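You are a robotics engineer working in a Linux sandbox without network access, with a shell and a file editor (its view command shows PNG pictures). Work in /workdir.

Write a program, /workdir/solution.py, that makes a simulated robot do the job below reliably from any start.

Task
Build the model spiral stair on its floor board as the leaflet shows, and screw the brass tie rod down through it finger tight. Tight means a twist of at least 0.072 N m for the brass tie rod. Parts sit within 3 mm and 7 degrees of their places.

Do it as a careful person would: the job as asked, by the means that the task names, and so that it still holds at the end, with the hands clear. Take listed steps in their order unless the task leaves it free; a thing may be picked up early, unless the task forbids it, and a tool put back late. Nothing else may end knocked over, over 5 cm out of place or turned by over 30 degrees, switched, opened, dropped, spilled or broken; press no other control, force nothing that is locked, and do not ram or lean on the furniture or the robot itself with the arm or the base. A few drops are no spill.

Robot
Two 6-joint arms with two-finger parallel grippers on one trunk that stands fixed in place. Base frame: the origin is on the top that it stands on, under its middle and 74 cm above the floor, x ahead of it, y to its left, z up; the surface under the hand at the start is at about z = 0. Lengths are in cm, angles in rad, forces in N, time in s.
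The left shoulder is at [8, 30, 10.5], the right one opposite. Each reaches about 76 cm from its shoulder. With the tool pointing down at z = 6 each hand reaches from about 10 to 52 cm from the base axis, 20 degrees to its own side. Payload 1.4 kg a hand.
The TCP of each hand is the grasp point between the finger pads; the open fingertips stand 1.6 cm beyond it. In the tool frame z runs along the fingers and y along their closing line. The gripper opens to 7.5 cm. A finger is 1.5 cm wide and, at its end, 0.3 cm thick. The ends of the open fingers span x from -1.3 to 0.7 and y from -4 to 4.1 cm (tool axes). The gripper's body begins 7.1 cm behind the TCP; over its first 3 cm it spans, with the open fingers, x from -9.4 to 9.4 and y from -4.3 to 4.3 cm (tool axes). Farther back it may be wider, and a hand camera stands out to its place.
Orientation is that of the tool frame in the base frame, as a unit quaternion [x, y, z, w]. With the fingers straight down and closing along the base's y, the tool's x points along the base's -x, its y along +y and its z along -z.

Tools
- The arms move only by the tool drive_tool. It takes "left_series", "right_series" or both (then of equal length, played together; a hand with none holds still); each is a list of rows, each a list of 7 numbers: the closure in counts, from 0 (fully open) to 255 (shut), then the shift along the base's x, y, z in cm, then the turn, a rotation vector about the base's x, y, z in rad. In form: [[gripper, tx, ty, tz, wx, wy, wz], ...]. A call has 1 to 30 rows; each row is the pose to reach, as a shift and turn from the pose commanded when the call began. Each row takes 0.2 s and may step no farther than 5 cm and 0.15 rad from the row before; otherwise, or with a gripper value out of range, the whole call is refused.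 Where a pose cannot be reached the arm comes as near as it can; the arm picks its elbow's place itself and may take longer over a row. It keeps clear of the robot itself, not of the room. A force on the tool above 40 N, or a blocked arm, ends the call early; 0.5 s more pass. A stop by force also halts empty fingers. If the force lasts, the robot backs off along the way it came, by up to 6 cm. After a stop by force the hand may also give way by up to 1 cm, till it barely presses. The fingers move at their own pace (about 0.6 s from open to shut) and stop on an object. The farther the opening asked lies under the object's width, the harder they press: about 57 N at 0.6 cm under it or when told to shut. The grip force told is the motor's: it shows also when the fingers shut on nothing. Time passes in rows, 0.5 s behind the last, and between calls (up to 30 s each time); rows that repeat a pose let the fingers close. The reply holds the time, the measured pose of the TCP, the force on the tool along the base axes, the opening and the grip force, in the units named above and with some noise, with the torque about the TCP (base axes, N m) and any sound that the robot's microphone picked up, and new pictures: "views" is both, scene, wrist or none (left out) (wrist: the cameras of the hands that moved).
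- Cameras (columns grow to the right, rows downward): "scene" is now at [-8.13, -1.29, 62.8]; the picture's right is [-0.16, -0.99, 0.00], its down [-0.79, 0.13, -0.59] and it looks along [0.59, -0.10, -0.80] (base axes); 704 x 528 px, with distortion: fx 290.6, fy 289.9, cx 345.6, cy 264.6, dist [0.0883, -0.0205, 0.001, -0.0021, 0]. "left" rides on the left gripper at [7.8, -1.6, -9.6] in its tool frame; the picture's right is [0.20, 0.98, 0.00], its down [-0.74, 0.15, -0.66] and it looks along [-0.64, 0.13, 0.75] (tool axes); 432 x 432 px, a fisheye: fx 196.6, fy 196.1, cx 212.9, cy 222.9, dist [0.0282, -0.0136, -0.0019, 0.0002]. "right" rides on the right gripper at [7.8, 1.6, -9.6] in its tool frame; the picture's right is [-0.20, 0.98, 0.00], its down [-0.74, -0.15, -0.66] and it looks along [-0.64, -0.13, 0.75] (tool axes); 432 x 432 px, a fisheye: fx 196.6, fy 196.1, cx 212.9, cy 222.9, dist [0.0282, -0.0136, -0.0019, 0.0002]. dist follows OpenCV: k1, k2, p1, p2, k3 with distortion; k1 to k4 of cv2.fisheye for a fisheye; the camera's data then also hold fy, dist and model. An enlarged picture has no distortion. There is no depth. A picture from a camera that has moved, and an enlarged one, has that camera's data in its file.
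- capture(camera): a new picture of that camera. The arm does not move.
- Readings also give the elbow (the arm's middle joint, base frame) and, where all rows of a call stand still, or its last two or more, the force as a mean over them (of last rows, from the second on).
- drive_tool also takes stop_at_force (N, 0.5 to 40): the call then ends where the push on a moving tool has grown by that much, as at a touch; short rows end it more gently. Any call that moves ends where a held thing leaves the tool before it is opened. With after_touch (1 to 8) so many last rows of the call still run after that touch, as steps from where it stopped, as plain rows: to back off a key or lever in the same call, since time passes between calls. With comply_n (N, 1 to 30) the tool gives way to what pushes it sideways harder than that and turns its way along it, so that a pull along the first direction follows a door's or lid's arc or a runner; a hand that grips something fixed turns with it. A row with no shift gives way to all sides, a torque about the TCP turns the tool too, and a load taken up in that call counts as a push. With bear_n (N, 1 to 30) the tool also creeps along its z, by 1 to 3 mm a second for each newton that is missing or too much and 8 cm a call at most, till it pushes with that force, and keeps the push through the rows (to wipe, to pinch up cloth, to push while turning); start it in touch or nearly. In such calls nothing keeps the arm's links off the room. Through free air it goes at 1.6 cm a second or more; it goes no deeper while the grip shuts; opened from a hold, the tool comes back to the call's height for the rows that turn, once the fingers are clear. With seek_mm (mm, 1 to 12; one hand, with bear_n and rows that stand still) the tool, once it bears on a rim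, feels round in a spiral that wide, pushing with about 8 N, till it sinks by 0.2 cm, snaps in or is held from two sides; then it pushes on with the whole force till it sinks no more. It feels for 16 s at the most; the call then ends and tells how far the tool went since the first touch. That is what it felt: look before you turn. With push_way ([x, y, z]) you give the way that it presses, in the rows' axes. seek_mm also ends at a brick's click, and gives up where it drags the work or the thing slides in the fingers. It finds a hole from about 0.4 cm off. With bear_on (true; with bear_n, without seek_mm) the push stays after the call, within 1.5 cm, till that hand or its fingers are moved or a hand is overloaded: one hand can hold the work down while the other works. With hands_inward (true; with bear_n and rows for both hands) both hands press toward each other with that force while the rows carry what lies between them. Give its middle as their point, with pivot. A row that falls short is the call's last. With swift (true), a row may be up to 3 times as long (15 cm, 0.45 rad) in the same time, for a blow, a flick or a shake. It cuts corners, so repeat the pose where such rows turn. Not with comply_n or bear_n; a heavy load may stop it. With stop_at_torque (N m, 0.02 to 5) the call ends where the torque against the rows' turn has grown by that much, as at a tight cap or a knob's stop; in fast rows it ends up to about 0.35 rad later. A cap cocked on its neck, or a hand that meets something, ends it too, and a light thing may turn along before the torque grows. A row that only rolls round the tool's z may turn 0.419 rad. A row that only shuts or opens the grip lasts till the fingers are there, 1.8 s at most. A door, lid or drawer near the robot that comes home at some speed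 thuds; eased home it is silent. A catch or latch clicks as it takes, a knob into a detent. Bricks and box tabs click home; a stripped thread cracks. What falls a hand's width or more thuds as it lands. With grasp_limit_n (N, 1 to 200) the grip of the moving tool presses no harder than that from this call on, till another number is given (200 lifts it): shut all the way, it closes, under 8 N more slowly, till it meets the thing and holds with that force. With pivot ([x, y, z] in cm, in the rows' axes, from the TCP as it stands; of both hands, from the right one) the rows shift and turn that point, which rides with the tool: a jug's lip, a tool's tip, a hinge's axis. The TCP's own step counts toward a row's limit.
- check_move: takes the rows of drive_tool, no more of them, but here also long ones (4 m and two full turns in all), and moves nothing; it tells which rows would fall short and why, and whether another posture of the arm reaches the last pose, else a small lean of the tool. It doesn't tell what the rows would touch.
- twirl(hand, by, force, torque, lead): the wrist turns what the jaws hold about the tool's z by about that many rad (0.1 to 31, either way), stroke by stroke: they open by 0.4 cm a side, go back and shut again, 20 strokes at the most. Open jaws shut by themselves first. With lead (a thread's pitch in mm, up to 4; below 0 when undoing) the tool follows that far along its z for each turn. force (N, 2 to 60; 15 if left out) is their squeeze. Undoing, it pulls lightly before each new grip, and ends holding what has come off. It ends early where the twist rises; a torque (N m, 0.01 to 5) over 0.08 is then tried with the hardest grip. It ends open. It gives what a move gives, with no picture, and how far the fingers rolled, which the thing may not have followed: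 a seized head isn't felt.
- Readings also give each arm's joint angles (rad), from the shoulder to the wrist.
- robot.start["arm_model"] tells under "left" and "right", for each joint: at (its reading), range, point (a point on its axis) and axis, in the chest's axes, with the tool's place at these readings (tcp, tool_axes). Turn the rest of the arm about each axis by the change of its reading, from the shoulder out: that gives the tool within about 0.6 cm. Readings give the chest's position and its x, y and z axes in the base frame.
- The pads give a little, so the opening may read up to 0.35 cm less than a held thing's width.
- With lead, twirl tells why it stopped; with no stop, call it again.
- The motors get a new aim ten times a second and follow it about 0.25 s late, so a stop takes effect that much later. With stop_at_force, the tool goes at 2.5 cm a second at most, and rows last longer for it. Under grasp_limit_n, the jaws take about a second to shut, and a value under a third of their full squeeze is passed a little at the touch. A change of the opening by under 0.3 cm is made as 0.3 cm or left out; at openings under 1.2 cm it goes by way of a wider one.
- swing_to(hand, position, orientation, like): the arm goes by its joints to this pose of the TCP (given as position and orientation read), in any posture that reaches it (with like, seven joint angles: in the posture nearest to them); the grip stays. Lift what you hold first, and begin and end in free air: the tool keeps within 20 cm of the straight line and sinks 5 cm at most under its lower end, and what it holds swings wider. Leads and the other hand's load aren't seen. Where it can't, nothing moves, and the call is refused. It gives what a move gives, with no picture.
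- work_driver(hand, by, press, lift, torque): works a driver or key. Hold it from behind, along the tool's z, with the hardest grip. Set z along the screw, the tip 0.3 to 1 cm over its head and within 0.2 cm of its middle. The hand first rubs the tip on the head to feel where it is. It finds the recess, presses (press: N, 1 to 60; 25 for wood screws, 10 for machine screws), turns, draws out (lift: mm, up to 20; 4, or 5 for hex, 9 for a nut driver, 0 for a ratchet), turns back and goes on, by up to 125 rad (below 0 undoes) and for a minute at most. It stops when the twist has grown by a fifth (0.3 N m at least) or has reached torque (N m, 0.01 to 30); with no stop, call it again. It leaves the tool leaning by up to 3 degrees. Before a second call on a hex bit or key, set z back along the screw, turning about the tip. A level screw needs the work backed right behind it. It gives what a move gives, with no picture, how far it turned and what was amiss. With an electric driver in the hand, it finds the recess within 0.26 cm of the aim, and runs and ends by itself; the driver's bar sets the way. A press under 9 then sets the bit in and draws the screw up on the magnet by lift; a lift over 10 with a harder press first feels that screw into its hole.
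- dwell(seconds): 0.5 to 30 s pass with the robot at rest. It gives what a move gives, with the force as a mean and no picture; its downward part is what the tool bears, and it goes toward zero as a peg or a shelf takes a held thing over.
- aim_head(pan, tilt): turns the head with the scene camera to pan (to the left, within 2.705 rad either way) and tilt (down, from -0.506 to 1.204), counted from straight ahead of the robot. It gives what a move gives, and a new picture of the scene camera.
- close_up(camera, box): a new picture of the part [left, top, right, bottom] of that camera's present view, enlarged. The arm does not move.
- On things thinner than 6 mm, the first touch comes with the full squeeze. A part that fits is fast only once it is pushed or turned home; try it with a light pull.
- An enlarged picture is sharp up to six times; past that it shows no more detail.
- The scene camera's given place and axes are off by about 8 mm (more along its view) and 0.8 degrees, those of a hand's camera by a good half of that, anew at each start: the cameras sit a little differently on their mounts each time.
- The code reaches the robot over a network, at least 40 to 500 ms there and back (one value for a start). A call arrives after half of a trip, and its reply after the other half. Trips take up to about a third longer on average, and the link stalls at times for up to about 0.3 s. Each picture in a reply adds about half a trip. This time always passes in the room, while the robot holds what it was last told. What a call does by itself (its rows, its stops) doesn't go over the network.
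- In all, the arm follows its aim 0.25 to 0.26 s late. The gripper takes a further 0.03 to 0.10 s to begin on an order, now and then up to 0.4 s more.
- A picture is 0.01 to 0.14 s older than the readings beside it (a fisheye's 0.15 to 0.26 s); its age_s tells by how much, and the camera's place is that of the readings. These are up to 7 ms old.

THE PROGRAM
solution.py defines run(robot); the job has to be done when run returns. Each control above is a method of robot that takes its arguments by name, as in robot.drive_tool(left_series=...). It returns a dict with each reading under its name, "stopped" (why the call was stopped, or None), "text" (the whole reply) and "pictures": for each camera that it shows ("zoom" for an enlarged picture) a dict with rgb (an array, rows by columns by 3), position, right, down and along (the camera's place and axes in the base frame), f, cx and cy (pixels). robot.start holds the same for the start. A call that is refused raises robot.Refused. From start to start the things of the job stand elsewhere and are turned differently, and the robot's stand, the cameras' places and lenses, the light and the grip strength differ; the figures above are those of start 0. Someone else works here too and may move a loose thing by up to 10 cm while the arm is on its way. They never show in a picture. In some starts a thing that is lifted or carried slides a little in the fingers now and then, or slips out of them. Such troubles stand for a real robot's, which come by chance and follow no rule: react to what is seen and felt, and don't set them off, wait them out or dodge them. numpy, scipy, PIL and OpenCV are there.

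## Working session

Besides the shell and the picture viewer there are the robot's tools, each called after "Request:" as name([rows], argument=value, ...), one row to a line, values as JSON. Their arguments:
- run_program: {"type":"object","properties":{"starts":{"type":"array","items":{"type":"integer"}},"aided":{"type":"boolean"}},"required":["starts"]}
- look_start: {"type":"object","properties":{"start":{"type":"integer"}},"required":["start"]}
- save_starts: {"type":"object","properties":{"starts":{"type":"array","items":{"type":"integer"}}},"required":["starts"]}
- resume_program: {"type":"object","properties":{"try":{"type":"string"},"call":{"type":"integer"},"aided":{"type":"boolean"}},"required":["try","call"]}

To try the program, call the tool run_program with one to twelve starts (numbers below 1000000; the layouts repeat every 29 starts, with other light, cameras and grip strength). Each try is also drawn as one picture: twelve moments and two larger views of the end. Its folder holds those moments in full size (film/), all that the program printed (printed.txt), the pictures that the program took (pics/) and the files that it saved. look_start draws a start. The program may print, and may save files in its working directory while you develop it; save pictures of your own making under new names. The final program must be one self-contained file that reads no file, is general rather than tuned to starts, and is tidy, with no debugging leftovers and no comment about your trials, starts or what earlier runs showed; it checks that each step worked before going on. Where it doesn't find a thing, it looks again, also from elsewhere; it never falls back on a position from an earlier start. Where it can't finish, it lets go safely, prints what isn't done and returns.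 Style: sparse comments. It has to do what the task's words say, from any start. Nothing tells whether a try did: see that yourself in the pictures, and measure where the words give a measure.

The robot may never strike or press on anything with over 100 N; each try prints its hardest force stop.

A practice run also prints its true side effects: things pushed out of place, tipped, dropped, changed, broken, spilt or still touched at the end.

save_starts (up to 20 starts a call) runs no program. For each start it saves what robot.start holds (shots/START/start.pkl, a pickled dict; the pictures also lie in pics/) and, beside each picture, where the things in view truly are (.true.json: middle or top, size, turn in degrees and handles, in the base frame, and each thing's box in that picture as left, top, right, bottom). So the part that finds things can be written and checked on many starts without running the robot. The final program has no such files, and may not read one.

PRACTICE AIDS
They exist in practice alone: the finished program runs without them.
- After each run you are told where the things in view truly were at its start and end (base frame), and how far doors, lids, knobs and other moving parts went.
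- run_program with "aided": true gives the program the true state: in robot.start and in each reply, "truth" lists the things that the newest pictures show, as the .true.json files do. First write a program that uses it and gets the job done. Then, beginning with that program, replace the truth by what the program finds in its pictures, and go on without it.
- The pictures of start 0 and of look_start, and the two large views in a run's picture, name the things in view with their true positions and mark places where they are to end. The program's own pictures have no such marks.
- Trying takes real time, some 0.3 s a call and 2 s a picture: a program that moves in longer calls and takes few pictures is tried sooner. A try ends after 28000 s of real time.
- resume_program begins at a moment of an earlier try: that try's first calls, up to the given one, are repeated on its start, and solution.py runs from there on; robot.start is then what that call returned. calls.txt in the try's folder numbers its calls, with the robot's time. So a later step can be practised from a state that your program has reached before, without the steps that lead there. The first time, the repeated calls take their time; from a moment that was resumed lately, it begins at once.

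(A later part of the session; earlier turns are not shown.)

```bash
cd /workdir; ls; ls src; wc -l src/*.py solution.py; cat src/build.sh 2>/dev/null || cat build.sh
```

```text
__pycache__
build.sh
dev
pics
runs
shots
solution.py
src
start0
a_geom.py
b_vis.py
c_models.py
c_search.py
d_arm.py
e_plan.py
f_1world.py
f_2moves.py
f_3stack.py
f_4rod.py
f_5screw.py
f_6job.py
x_exp10.py
x_exp11.py
x_exp12.py
x_exp4.py
x_exp5.py
x_exp6.py
x_exp7.py
x_exp8.py
x_exp9.py
x_full.py
z_dbg.py
   106 src/a_geom.py
   262 src/b_vis.py
   116 src/c_models.py
   107 src/c_search.py
   277 src/d_arm.py
   141 src/e_plan.py
   254 src/f_1world.py
   135 src/f_2moves.py
   257 src/f_3stack.py
   266 src/f_4rod.py
   137 src/f_5screw.py
    73 src/f_6job.py
    71 src/x_exp10.py
    68 src/x_exp11.py
    34 src/x_exp12.py
    80 src/x_exp4.py
    21 src/x_exp5.py
    15 src/x_exp6.py
    40 src/x_exp7.py
    25 src/x_exp8.py
    27 src/x_exp9.py
     5 src/x_full.py
    88 src/z_dbg.py
  2224 solution.py
  4829 total
#!/bin/bash
# usage: build.sh [experiment file]
cd /workdir/src
cat a_geom.py b_vis.py c_models.py c_search.py d_arm.py $(ls e_*.py f_*.py 2>/dev/null) z_dbg.py $1 > ../solution.py
python3 -m py_compile ../solution.py
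```

```bash
cd /workdir; cat src/a_geom.py src/b_vis.py
```

```text
"""Builds the model spiral stair on its floor board and screws the tie rod down finger tight."""
import contextlib
import copy
import functools
import itertools
import math

import cv2
import numpy as np
from scipy.optimize import linear_sum_assignment
from scipy.sparse.csgraph import dijkstra
from scipy.spatial import ConvexHull
from scipy.spatial.distance import cdist
from scipy.spatial.transform import Rotation

UP = np.array([0, 0, 1.0])


class Halted(Exception):
    """A step did not go as planned."""


# ---------------------------------------------------------------- poses

def unit(v):
    return v / np.linalg.norm(v, axis=-1, keepdims=True)


def wrap(a):
    return (a + np.pi) % (2 * np.pi) - np.pi


def rot(v):
    return cv2.Rodrigues(np.array(v, float))[0]


def rotvec(R):
    return Rotation.from_matrix(R).as_rotvec()


def about(axis, angle):
    """Turns about a coordinate axis, for one angle or an array of them."""
    c, s = np.cos(angle), np.sin(angle)
    i, j = (axis + 1) % 3, (axis + 2) % 3
    R = np.zeros(np.shape(angle) + (3, 3))
    R[..., axis, axis], R[..., i, i], R[..., j, j], R[..., i, j], R[..., j, i] = 1, c, c, -s, s
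    return R


def rz(angle):
    return about(2, angle)


def onto(a, b):
    """The least turn that takes direction a to direction b."""
    axis = np.cross(unit(a), unit(b))
    size = np.linalg.norm(axis)
    return rot(axis / max(size, 1e-12) * math.atan2(size, unit(a) @ unit(b)))


def ortho(R):
    u, _, vt = np.linalg.svd(R)
    return u @ vt


def pose(R=None, p=None):
    T = np.eye(4)
    if R is not None:
        T[:3, :3] = R
    if p is not None:
        T[:3, 3] = p
    return T


def inv(T):
    return pose(T[:3, :3].T, -T[:3, :3].T @ T[:3, 3])


def apply(T, points):
    return np.asarray(points, float) @ T[:3, :3].T + T[:3, 3]


def nudge(T, d):
    return pose(rot(d[3:]) @ T[:3, :3], T[:3, 3] + d[:3])


def raised(T, height):
    return pose(T[:3, :3], T[:3, 3] + height * UP)


def between(A, B):
    """Shift and turn that take pose A to pose B."""
    return np.r_[B[:3, 3] - A[:3, 3], rotvec(B[:3, :3] @ A[:3, :3].T)]


def heading(T):
    return math.atan2(T[1, 0] - T[0, 1], T[0, 0] + T[1, 1])


def slant(T):
    return math.acos(min(1.0, T[2, 2]))


def tool_axes(yaw, tilt):
    """Fingers down and closing level, their tips swung out by tilt towards yaw."""
    return rz(yaw) @ about(1, -np.asarray(tilt)) @ np.diag([-1, 1, -1.0])
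# ---------------------------------------------------------------- solids

TABLE, BLACK, WOOD, EDGE, STEEL, SHINY, FLOOR, PLINTH, WALL, RED, BRASS, HAND, BLOCK, BORE, SLATE = range(15)
COLOURS = np.array([[170, 170, 170], [38, 36, 36], [160, 105, 45], [130, 78, 28], [135, 135, 138], [0, 0, 0],
                    [170, 105, 42], [70, 38, 15], [110, 105, 105], [135, 45, 50], [135, 100, 25], [42, 42, 42],
                    [165, 135, 85], [15, 15, 15], [60, 60, 64]], float)


class Solid:
    """A convex solid; paint gives a face's material from its normal."""

    def __init__(self, points, paint, outline=True):
        self.points = np.array(points, float)
        self.outline = outline
        hull = ConvexHull(self.points)
        planes, face = [], []
        for e in hull.equations:
            same = [i for i, p in enumerate(planes) if np.abs(p - e).max() < 1e-6]
            if not same:
                planes.append(e)
            face.append(same[0] if same else len(planes) - 1)
        planes = np.array(planes)
        self.normals, self.offsets = planes[:, :3], -planes[:, 3]
        self.material = np.array([paint(n) if callable(paint) else paint for n in self.normals])
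        edges = []
        for s, (tri, near) in enumerate(zip(hull.simplices, hull.neighbors)):
            for k in range(3):
                if face[s] < face[near[k]]:
                    edges.append([tri[k - 1], tri[k - 2], face[s], face[near[k]]])
        self.edges = np.array(edges)
        self.sharp = (self.normals[self.edges[:, 2]] * self.normals[self.edges[:, 3]]).sum(1) < 0.82
        self.centre = (self.points.min(0) + self.points.max(0)) / 2
        self.radius = np.linalg.norm(self.points - self.centre, axis=1).max()


def ring(r, z, n=40, turn=0.0):
    a = turn + np.arange(n) * 2 * np.pi / n
    r = r / math.sqrt(math.cos(np.pi / n)) if n > 4 else r * math.sqrt(2)
    return np.c_[r * np.cos(a), r * np.sin(a), np.full(n, z)]


def turned(profile, n=40, turn=0.0):
    return np.vstack([ring(r, z, n, turn) for r, z in profile])


def block(x, y, z):
    return np.array([[a, b, c] for a in x for b in y for c in z], float)


def tube(a, b, r, n=12):
    d = np.array(b, float) - a
    w = d / np.linalg.norm(d)
    u = np.cross(w, [0.31, 0.95, 0.02] if abs(w[2]) > 0.8 else [0, 0, 1.0])
    u /= np.linalg.norm(u)
    return turned([(r, 0), (r, np.linalg.norm(d))], n) @ np.array([u, np.cross(w, u), w]) + a


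def polar(r, angle, z):
    return np.array([r * math.cos(angle), r * math.sin(angle), z])


def cast(bodies, eye, rays):
    """First hit of unit rays: distance, material, and an id of the face."""
    n = len(rays)
    depth, material, ident = np.full(n, np.inf), np.zeros(n, int), np.full(n, -1)
    for b, (solids, T) in enumerate(bodies):
        o, v = T[:3, :3].T @ (eye - T[:3, 3]), rays @ T[:3, :3]
        c = np.array([s.centre for s in solids]) - o
        near = (c * c).sum(1) - (v @ c.T) ** 2 < np.array([s.radius for s in solids]) ** 2
        for k in np.flatnonzero(near.any(0)):
            s, i = solids[k], np.flatnonzero(near[:, k])
            slope = v[i] @ s.normals.T
            slope[np.abs(slope) < 1e-12] = 1e-12
            t = (s.offsets - s.normals @ o) / slope
            enter = np.where(slope < 0, t, -np.inf)
            face, first = enter.argmax(1), enter.max(1)
            hit = (first < np.where(slope > 0, t, np.inf).min(1)) & (first > 0) & (first < depth[i])
            i, face = i[hit], face[hit]
            depth[i], material[i], ident[i] = first[hit], s.material[face], (b * 1000 + k) * 1000 + face
    return depth, material, ident


# ---------------------------------------------------------------- pictures

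def table_colour(rgb):
    """The commonest bright and greyish colour of a picture."""
    c = np.asarray(rgb, float)[::3, ::3, :3].reshape(-1, 3)
    c = c[(np.ptp(c, axis=1) < 0.25 * c.max(1)) & (c.max(1) > 70)]
    return np.median(c[c.sum(1) >= np.percentile(c.sum(1), 40)], axis=0)


class View:
    """A picture, balanced to the table's colour, with its camera."""

    def __init__(self, picture, white):
        p = picture
        self.rgb = (np.asarray(p['rgb'])[:, :, :3] * (COLOURS[TABLE] / white)).astype(np.float32)
        self.h, self.w = self.rgb.shape[:2]
        self.T = pose(ortho(np.array([p['right'], p['down'], p['along']], float).T), p['position'])
        self.f, self.c = np.array([p['f'], p.get('fy') or p['f']]), np.array([p['cx'], p['cy']])
        self.fisheye = p.get('model') == 'fisheye'
        self.k = np.array(p['dist'], float) if p.get('dist') is not None else np.zeros(5)

    @property
    def eye(self):
        return self.T[:3, 3]

    def moved(self, T):
        view = copy.copy(self)
        view.T = T @ self.T
        return view

    def project(self, X):
        c = (np.asarray(X, float) - self.eye) @ self.T[:3, :3]
        k = self.k
        if self.fisheye:
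            r = np.hypot(c[..., 0], c[..., 1]) + 1e-9
            a = np.arctan2(r, c[..., 2])
            s = np.minimum(a * a, 2.5)
            m = c[..., :2] * (a * (1 + s * (k[0] + s * (k[1] + s * (k[2] + s * k[3])))) / r)[..., None]
        else:
            m = c[..., :2] / np.maximum(c[..., 2:], 1e-3)
            x, y = m[..., 0], m[..., 1]
            s = np.minimum(x * x + y * y, 3.0)
            m = m * (1 + s * (k[0] + s * (k[1] + s * k[4])))[..., None] + np.stack(
                [2 * k[2] * x * y + k[3] * (s + 2 * x * x), k[2] * (s + 2 * y * y) + 2 * k[3] * x * y], -1)
        return m * self.f + self.c

    def rays(self, uv):
        m = ((np.asarray(uv, float) - self.c) / self.f).reshape(-1, 1, 2)
        if self.fisheye:
            m = cv2.fisheye.undistortPoints(m, np.eye(3), self.k)
        elif self.k.any():
            m = cv2.undistortPoints(m, np.eye(3), self.k)
        return unit(np.c_[m.reshape(-1, 2), np.ones(len(m))]) @ self.T[:3, :3].T

    def inside(self, uv, margin=2.0):
        ok = (uv >= margin).all(-1) & (uv[..., 0] < self.w - 1 - margin) & (uv[..., 1] < self.h - 1 - margin)
        if self.fisheye:
            ok &= np.linalg.norm(uv - self.c, axis=-1) < 0.505 * self.w - margin
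        return ok

    def sample(self, uv, image=None):
        uv = np.asarray(uv, np.float32)
        flat = uv.reshape(-1, 2)
        pad = np.zeros((-len(flat) % 512, 2), np.float32)
        image = self.rgb if image is None else image
        out = cv2.remap(image, np.vstack([flat, pad]).reshape(-1, 512, 2), None, cv2.INTER_LINEAR,
                        borderMode=cv2.BORDER_REPLICATE)
        return out.reshape(-1, *image.shape[2:])[:len(flat)].reshape(*uv.shape[:-1], *image.shape[2:])


# ---------------------------------------------------------------- fitting a model's edges to pictures

def contour(solids, T, view, others, spacing):
    """Points on the model's edges that should show, with the colour step expected across each."""
    eye = T[:3, :3].T @ (view.eye - T[:3, 3])
    ends, info = [], []
    for k, s in enumerate(solids):
        if s.outline:
            front = s.normals @ eye > s.offsets
            a, b = front[s.edges[:, 2]], front[s.edges[:, 3]]
            e = np.flatnonzero((a != b) | (a & b & s.sharp))
            ends.append(s.points[s.edges[e, :2]])
            info.append(np.c_[np.full(len(e), k), s.edges[e], (a & b)[e]])
    ends, info = np.vstack(ends), np.vstack(info)
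    world = ends @ T[:3, :3].T + T[:3, 3]
    span = np.linalg.norm(unit(world[:, 0] - view.eye) - unit(world[:, 1] - view.eye), axis=1) * view.f[0]
    count = np.diff(np.floor(np.r_[0, np.cumsum(span)] / spacing)).astype(int)
    e = np.repeat(np.arange(len(ends)), count)
    share = ((np.arange(len(e)) - np.repeat(np.cumsum(count) - count, count) + 0.5) / count[e])[:, None]
    X = world[e, 0] * (1 - share) + world[e, 1] * share
    keep = view.inside(view.project(X))
    e, share, X = e[keep], share[keep], X[keep]
    if len(e) == 0:
        return None
    along = unit(world[e, 1] - world[e, 0])
    ray, far = unit(X - view.eye), np.linalg.norm(X - view.eye, axis=1)
    side = unit(np.cross(along, ray) + 1e-12)
    uv = view.project(X)
    tangent = unit(view.project(X + 0.01 * along) - uv + 1e-12)
    normal = np.c_[-tangent[:, 1], tangent[:, 0]]
    gain = ((view.project(X + 0.01 * side) - uv) * normal).sum(1) * 100
    normal *= np.where(gain < 0, -1, 1)[:, None]
    crease = info[e, 5] == 1
    off = side * np.where(crease, 2.5 / (np.abs(gain) + 1e-6), np.minimum(1.5 / (np.abs(gain) + 1e-6), 0.12))[:, None]
    depth, material, ident = (a.reshape(3, -1) for a in cast(
        [(solids, T)] + list(others), view.eye, np.vstack([ray, unit(X - off - view.eye), unit(X + off - view.eye)])))
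    faces = np.sort(info[e, :1] * 1000 + info[e, 3:5], axis=1)
    step = COLOURS[material[2]] - COLOURS[material[1]]
    step[(material[1:] == SHINY).any(0)] = np.nan
    own = (ident[1:] >= 0) & (ident[1:] < 1000000)
    keep = (depth[0] > far - 0.04) & ~(np.linalg.norm(step, axis=1) < 48) & own.any(0)
    keep &= (own | (depth[1:] > far - 0.15)).all(0)
    keep &= ~crease | (np.sort(ident[1:].T, axis=1) == faces).all(1)
    if not keep.any():
        return None
    return dict(local=((X - T[:3, 3]) @ T[:3, :3])[keep], normal=normal[keep], step=step[keep],
                solid=info[e, 0][keep], ends=info[e, 1:3][keep], share=share[keep], material=material[1:, keep].T)


def find_edges(view, uv, normal, step, reach):
    """Offsets along the normals to the best matching colour steps, and their strengths."""
    stride = max(1.0, reach / 14)
    n = int(np.ceil(reach / stride)) + 2
    s = np.arange(-n, n + 1) * stride
    tangent = np.c_[normal[:, 1], -normal[:, 0]]
    line = uv[:, None] + s[:, None] * normal[:, None]
    image = view.rgb if stride < 1.5 else cv2.GaussianBlur(view.rgb, (0, 0), 0.45 * stride)
    profile = sum(view.sample(line + t * stride * tangent[:, None], image) for t in (-1.2, 0, 1.2)) / 3
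    grad = profile[:, 2:] - profile[:, :-2]
    size = np.linalg.norm(grad, axis=2) + 1e-6
    score = np.where(np.isnan(step[:, :1]), 0.6 * size, (grad * unit(step)[:, None]).sum(2))
    score = np.where(view.inside(line[:, 1:-1], 1), np.maximum(score, 0) ** 2 / size, 0)
    mid = score[:, 1:-1]
    peak = (mid >= score[:, :-2]) & (mid > score[:, 2:])
    i = (np.minimum(mid, 60) ** 0.7 * mid ** 0.3 * peak * np.exp(-0.7 * (s[2:-2] / reach) ** 2)).argmax(1) + 1
    rows = np.arange(len(uv))
    a, b, c = score[rows, i - 1], score[rows, i], score[rows, i + 1]
    offset = s[i + 1] + stride * np.clip(0.5 * (a - c) / np.minimum(a - 2 * b + c, -1e-6), -0.5, 0.5)
    return offset, np.where(peak[rows, i - 1], b, 0)


def fit(solids, T, views, others=(), reach=0.4, prior=None, sigma=(1, 1, 1, 0.15, 0.15, 0.15)):
    """Pose of a model in the views, searched from reach cm down; also the share and number of agreeing edge points."""
    prior = T if prior is None else prior
    stiff = np.diag(1 / np.square(sigma))
    middle = apply(T, np.mean([s.centre for s in solids], axis=0))
    density = [view.f[0] / max(np.linalg.norm(middle - view.eye), 8.0) for view in views]
    finest = 2.2 / max(density)
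    share, agree = 0.0, 0
    for span in np.geomspace(max(reach, finest), finest, 2 + max(0, int(math.log(reach / finest) / 0.6))):
        found, total = [], 0
        for view, per_cm in zip(views, density):
            c = contour(solids, T, view, others, np.clip(per_cm / 10, 2, 5))
            if c:
                pixels = np.clip(span * per_cm, 2.2, 36)
                uv = view.project(apply(T, c['local']))
                offset, strength = find_edges(view, uv, c['normal'], c['step'], pixels)
                sure = ~np.isnan(c['step'][:, 0])
                weight = np.clip((strength - 5) / 20, 0, 1) * np.where(sure, 1, 0.5 * (span < 0.1))
                found.append((view, c['local'], c['normal'], uv + offset[:, None] * c['normal'], weight, sure,
                              np.geomspace(pixels * 0.7, max(0.6, pixels * 0.15), 5), max(1.2, 0.025 * per_cm)))
                total += sure.sum()
        if total < 8:
            return T, 0.0, 0
        for k in range(5):
            H, g = stiff.copy(), stiff @ between(T, prior)
            agree = 0
            for view, local, normal, target, weight, sure, scales, close in found:
                lever = local @ T[:3, :3].T
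                uv = view.project(lever + T[:3, 3] + np.vstack([np.zeros(3), np.eye(3) * 1e-3])[:, None])
                G = ((uv[1:] - uv[0]) * normal).sum(2).T * 1e3
                J = np.c_[G, np.cross(lever, G)]
                r = ((target - uv[0]) * normal).sum(1)
                w = weight / (1 + (r / scales[k]) ** 2) ** 2 / (4 * scales[k] ** 2)
                H += (J.T * w) @ J
                g += J.T @ (w * r)
                agree += int(((np.abs(r) < close) & (weight > 0.1) & sure).sum())
            T = nudge(T, np.linalg.solve(H, g))
        share = agree / total
    return T, share, agree
```

```bash
cd /workdir; cat src/c_models.py src/c_search.py
```

```text
# ---------------------------------------------------------------- the parts and the gripper

STEP_TURN, RISE, SPIGOT = math.radians(30), 1.49, 0.6
FIRST_TURN, FLOOR_Z, PEDESTAL_Z = math.radians(150), 2.0, 3.19
TREADS = 9
TOP = PEDESTAL_Z + (TREADS + 1) * RISE
ROD_SHAFT, ROD_FOOT, ROD_REST, STAND_Z = 15.8, 0.6, 2.75, 5.4


def capped(top, side):
    return lambda n: top if n[2] > 0.3 else side


def bore(z):
    return Solid(turned([(0.228, z - 0.01), (0.228, z + 0.003)], 20), BORE)


def spigot(z, turn):
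    profile = [(0.505, z), (0.505, z + SPIGOT - 0.125), (0.405, z + SPIGOT)]
    return [Solid(turned(profile, 4, turn + np.pi / 4), capped(STEEL, SHINY)), bore(z + SPIGOT)]


def hub(z0, z1, paint=BLACK):
    return Solid(turned([(1.0, z0), (1.0, z1 - 0.055), (0.945, z1)]), paint)


def plate(a0, a1):
    arc = np.linspace(a0, a1, 2 + int((a1 - a0) / 0.1))
    return [Solid([polar(r, a, z) for z in heights for r, angles in ((5.6, arc), (0.62, (a0, a1))) for a in angles], paint)
            for heights, paint in (((0.12, 0.345), capped(WOOD, EDGE)), ((0, 0.12), BLACK))]


def railing(posts, angles, heights):
    line = [polar(6.0, a, z) for a, z in zip(angles, heights)]
    solids = [Solid(tube(a, b, 0.133), WOOD) for a, b in zip(line, line[1:])]
    for a in posts:
        solids.append(Solid(tube(polar(6.0, a, 0.3), polar(6.0, a, np.interp(a, angles, heights)), 0.092), BLACK))
        solids.append(Solid(block([5.5, 6.12], [-0.13, 0.13], [0, 0.3]) @ rz(a).T, BLACK, outline=False))
    return solids


def tread_model():
    angles = np.linspace(-0.236, 0.236, 5)
    return ([hub(0, RISE)] + spigot(RISE, STEP_TURN) + plate(-STEP_TURN / 2, STEP_TURN / 2)
            + railing([0], angles, 5.83 + RISE * angles / STEP_TURN))


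def landing_model():
    angles = np.r_[np.linspace(-0.236, 0.264, 5), np.linspace(0.39, 1.021, 6)]
    return ([hub(0, RISE, capped(SLATE, BLACK)), bore(RISE)] + plate(-STEP_TURN / 2, 2 * STEP_TURN)
            + railing([0, 0.436, 0.873], angles, np.minimum(5.83 + RISE * angles / STEP_TURN, 6.59)))


def board_model():
    mat = block([3.41, 6.82], [-1.1, 1.1], [FLOOR_Z, FLOOR_Z + 0.02]) @ rz(math.radians(115)).T
    return [Solid(block([-9, 9], [-9, 9], [0, FLOOR_Z]), capped(FLOOR, PLINTH)),
            Solid(block([8, 9], [-9, 9], [FLOOR_Z, 6.3]), WALL),
            Solid(block([-2.05, 8], [-9, -8], [FLOOR_Z, 6.3]), WALL),
            Solid(turned([(1.3, FLOOR_Z), (1.3, FLOOR_Z + 0.22), (0.95, FLOOR_Z + 0.25)]), BLACK),
            hub(FLOOR_Z, PEDESTAL_Z), Solid(mat, RED)] + spigot(PEDESTAL_Z, FIRST_TURN)


@functools.lru_cache(None)
def gripper_model(gap):
    tip = [[0.4, -0.038, 1.6], [0.4, 0.259, 1.6], [-0.894, -0.072, 1.312], [-0.894, 0.078, 1.312]]
    middle = [[0.409, 0.093, -0.951], [0.409, 0.746, -0.951], [-2.955, 0.075, -0.951], [-2.955, 0.375, -0.951]]
    root = [[0.45, 0.29, -4.8], [0.444, 2.405, -4.8], [-6.46, 0.326, -4.8], [-6.46, 2.2, -4.8]]
    carrier = block([-8.5, 0.7], [0.1, 2.5], [-7, -4.6])
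    solids = [Solid((np.array(points) + [0, gap / 2, 0]) * [1, side, 1], HAND, outline)
              for side in (-1, 1) for points, outline in ((tip + middle, True), (middle + root, True), (carrier, False))]
    return solids + [Solid(block([-9.4, 0.9], [-4.5, 4.5], [-10, -6.3]), HAND, outline=False)]


def rod_model():
    shaft = [(0.19, 0.25 - ROD_SHAFT), (0.19, 0)]
    knob = [(0.74, 0), (0.8, 0.07), (0.8, 1.12), (0.28, 1.29)]
    finial = [(0.28, 1.29), (0.44, 1.58), (0.44, 1.86), (0.07, 2.2)]
    point = Solid(turned([(0.07, 0), (0.18, 0.25)], 24), BLACK, outline=False)
    return [Solid(turned(profile, 24) + ROD_SHAFT * UP, BRASS) for profile in (shaft, knob, finial)] + [point]


def stand_model():
    return [Solid(block([-2, 2], [-2, 2], [0.5, STAND_Z]), BLOCK), Solid(block([-2.9, 2.9], [-2.9, 2.9], [0, 0.5]), BLOCK)]


def seat(level):
    """Where the part of this level belongs, in the board's frame."""
    return pose(rz(FIRST_TURN + level * STEP_TURN), [0, 0, PEDESTAL_Z + level * RISE])


def dots(solids, cell):
    """Balls, as rows of place and radius, that cover the solids' surfaces."""
    points = []
    for s in solids:
        corners = s.points[ConvexHull(s.points).simplices]
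        n = int(2 * s.radius / cell * 2) + 2
        mix = np.array([[i, j, n - i - j] for i in range(n + 1) for j in range(n + 1 - i)]) / n
        points.append((mix @ corners).reshape(-1, 3))
    points = np.vstack(points)
    points = points[points[:, 2] > 0.01]
    _, group = np.unique(np.floor(points / cell + 0.5), axis=0, return_inverse=True)
    count = np.bincount(group.ravel())
    return np.c_[np.stack([np.bincount(group.ravel(), c) / count for c in points.T], 1), np.full(len(count), 0.35 * cell)]


def carried(T, balls):
    return np.c_[apply(T, balls[:, :3]), balls[:, 3]]


def placed(solids, T):
    """The solids moved by T, to be joined to others as one model."""
    copies = [copy.copy(s) for s in solids]
    for s in copies:
        s.points, s.centre, s.normals = apply(T, s.points), apply(T, s.centre), s.normals @ T[:3, :3].T
        s.offsets = s.offsets + s.normals @ T[:3, 3]
    return copies
# ---------------------------------------------------------------- finding things on the table

def evidence(view, hiding=()):
    """Maps from -1 to 1 of what each pixel looks like; 0 where something known is in the way."""
    r, g, b = np.moveaxis(cv2.GaussianBlur(view.rgb, (0, 0), 0.6), 2, 0)
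    total = r + g + b
    orange = 2 * np.minimum(1.3 * (r - g), g - b) / (total + 40)
    wood = np.clip((orange - 0.13) / 0.08, -1, 1)
    dark = np.minimum(np.clip((250 - total) / 70, -1, 1), -wood)
    red = np.clip(((r - g - 2 * np.abs(g - b)) / (total + 40) - 0.08) / 0.06, -1, 1)
    yellow = np.minimum(np.clip(((g - b - 1.25 * (r - g)) / (total + 40) - 0.005) / 0.02, -1, 1),
                        np.clip(((r - b) / (total + 40) - 0.09) / 0.04, -1, 1))
    uv = np.stack(np.meshgrid(np.arange(view.w), np.arange(view.h)), -1)
    shown = view.inside(uv, 1).astype(np.float32)
    if hiding:
        coarse = uv[1::3, 1::3]
        free = np.isinf(cast(hiding, view.eye, view.rays(coarse.reshape(-1, 2)))[0]).reshape(coarse.shape[:2])
        shown *= cv2.resize(free.astype(np.float32), (view.w, view.h)) > 0.9
    maps = {'wood': wood, 'dark': dark, 'red': red, 'yellow': yellow, 'rail': cv2.dilate(wood, np.ones((5, 5)))}
    return {name: values * shown for name, values in maps.items()}


def part_pattern(a0, a1, rail):
    """Groups of a part's points, each with its map and weight."""
    fan = np.linspace(a0 + 0.13, a1 - 0.13, 2 if a1 < 0.5 else 5)
    beside = [polar(r, a + side * 0.6 / r, 0.2) for r in (2.5, 3.7, 5) for a, side in ((a0, -1), (a1, 1))]
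    return [('wood', 0.3, [polar(r, a, 0.3) for r in (2.6, 3.8, 5.0) for a in fan]),
            ('dark', 0.3, list(ring(0.7, 0.9, 6))),
            ('wood', -0.2, beside + [polar(6.4, a, 0.2) for a in fan]),
            ('dark', -0.15, list(ring(1.9, 0.6, 8))),
            ('rail', 0.05, [polar(6, a, z) for a, z in rail])]


def board_pattern():
    across = np.linspace(-8, 8, 6)
    return [('wood', 0.3, [[x, y, FLOOR_Z] for x in (-8.2, -4, 4, 7) for y in (-7, -3.5, 0, 8.2)]),
            ('dark', 0.15, list(ring(0.6, 2.7, 6))),
            ('red', 0.15, [polar(r, math.radians(115), FLOOR_Z) for r in (4.2, 5.1, 6)]),
            ('wood', -0.2, [[-10.2, t, 0.5] for t in across] + [[t, 10.2, 0.5] for t in across]),
            ('wood', -0.2, [[8.5, t, 5] for t in across] + [[t, -8.5, 5] for t in np.linspace(-1, 7, 6)])]


def rack_pattern():
    return [('yellow', 0.2, list(ring(0.3, 16.3, 5))),
            ('rail', 0.15, [[0, 0, z] for z in np.arange(7, 15.5, 1.2)]),
            ('yellow', 0.3, list(ring(1.4, STAND_Z - 0.3, 4, np.pi / 4)) + list(ring(2.3, 0.5, 4, np.pi / 4))),
            ('yellow', -0.35, list(ring(1.7, 16.3, 8)) + list(ring(1.3, 12, 6)) + list(ring(4.2, 0, 8)))]


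def on_leaflet(spots):
    return [[0.447 * up, left, 0.894 * up] for left, up in spots]


def leaflet_pattern():
    """The three strongly coloured drawings on the stair's leaflet, and the paper round them."""
    return [('wood', 0.35, on_leaflet([(-14.3 + u, 4.6 + v) for u in (-2.6, 0, 2.6) for v in (-2.6, 2.6)])),
            ('wood', 0.2, on_leaflet([(16.3 + u, 20.7 + v) for u, v in ((-1.5, -0.5), (0, -0.7), (2, 0), (1, 2))])),
            ('wood', 0.1, on_leaflet([(-2.5, 2.3), (-0.5, 2.4), (-3.5, 3.5)])),
            ('wood', -0.35, on_leaflet([(-19, 4.6), (-9.6, 4.6), (-14.3, 0), (-14.3, 9.2), (16.3, 25.5), (16.3, 17.8),
                                        (20.7, 21), (3, 3), (-6.5, 3)]))]


class Kind:
    def __init__(self, name, solids, pattern, cell=0.9, fan=(0, 0)):
        self.name, self.solids, self.pattern, self.fan = name, solids, pattern, fan
        self.balls = dots(solids, cell)


TREAD = Kind('tread', tread_model(), part_pattern(-STEP_TURN / 2, STEP_TURN / 2, [(-0.15, 5.4), (0, 5.83), (0.15, 6.26)]),
             fan=(-STEP_TURN / 2, STEP_TURN / 2))
LANDING = Kind('landing', landing_model(), part_pattern(-STEP_TURN / 2, 2 * STEP_TURN, [(0, 5.83), (0.45, 6.59), (0.9, 6.59)]),
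               fan=(-STEP_TURN / 2, 2 * STEP_TURN))
BOARD = Kind('floor board', board_model(), board_pattern(), 1.0)
ROD = Kind('tie rod', rod_model(), None)
STAND = Kind('rod stand', stand_model(), None)
RACK = Kind('rod in its stand', STAND.solids + placed(ROD.solids, pose(None, ROD_FOOT * UP)), rack_pattern(), 1.6)
LEAFLET = Kind('leaflet', [Solid(np.add(block([0, 0.3], [-21, 21], [0])[:, None], on_leaflet([(0, 0), (0, 29.7)])).reshape(-1, 3), TABLE)],
               leaflet_pattern(), 2.0)


def search(pattern, view, maps, low, high, rest=np.eye(4), cell=0.3, turns=60, most=12):
    """Best poses, with their scores, of a thing that rests on the table between two corners."""
    groups = [(name, weight / len(points), apply(rest, points)) for name, weight, points in pattern]
    pad = int(max(np.linalg.norm(points[:, :2], axis=1).max() for _, _, points in groups) / cell) + 2
    nx, ny = (np.subtract(high, low) / cell).astype(int) + 1
    x, y = np.meshgrid(low[0] + np.arange(-pad, nx + pad) * cell, low[1] + np.arange(-pad, ny + pad) * cell, indexing='ij')
    layers = {}
    best, best_turn = np.full((nx, ny), -9, np.float32), np.zeros((nx, ny))
    for turn in np.arange(turns) * 2 * np.pi / turns:
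        score = np.zeros((nx, ny), np.float32)
        for name, weight, points in groups:
            for i, j, k in np.round(points @ rz(turn).T / cell).astype(int):
                if (name, weight, k) not in layers:
                    uv = view.project(np.stack([x, y, np.full(x.shape, k * cell)], -1))
                    layers[name, weight, k] = np.float32(weight) * view.sample(uv, maps[name])
                score += layers[name, weight, k][pad + i:pad + i + nx, pad + j:pad + j + ny]
        best_turn[score > best] = turn
        best = np.maximum(best, score)
    found = []
    for _ in range(most):
        i, j = np.unravel_index(best.argmax(), best.shape)
        top = np.where(np.hypot(x - x[pad + i, 0], y - y[0, pad + j])[pad:-pad, pad:-pad] < 2, best, -9)
        ii, jj = np.nonzero((top > best[i, j] - 0.02) & (np.abs(wrap(best_turn - best_turn[i, j])) < 0.3))
        turn = np.angle(np.exp(1j * best_turn[ii, jj]).sum())
        found.append((float(best[i, j]), pose(rz(turn), [low[0] + ii.mean() * cell, low[1] + jj.mean() * cell, 0]) @ rest))
        best[top > -9] = -9
    return found
```

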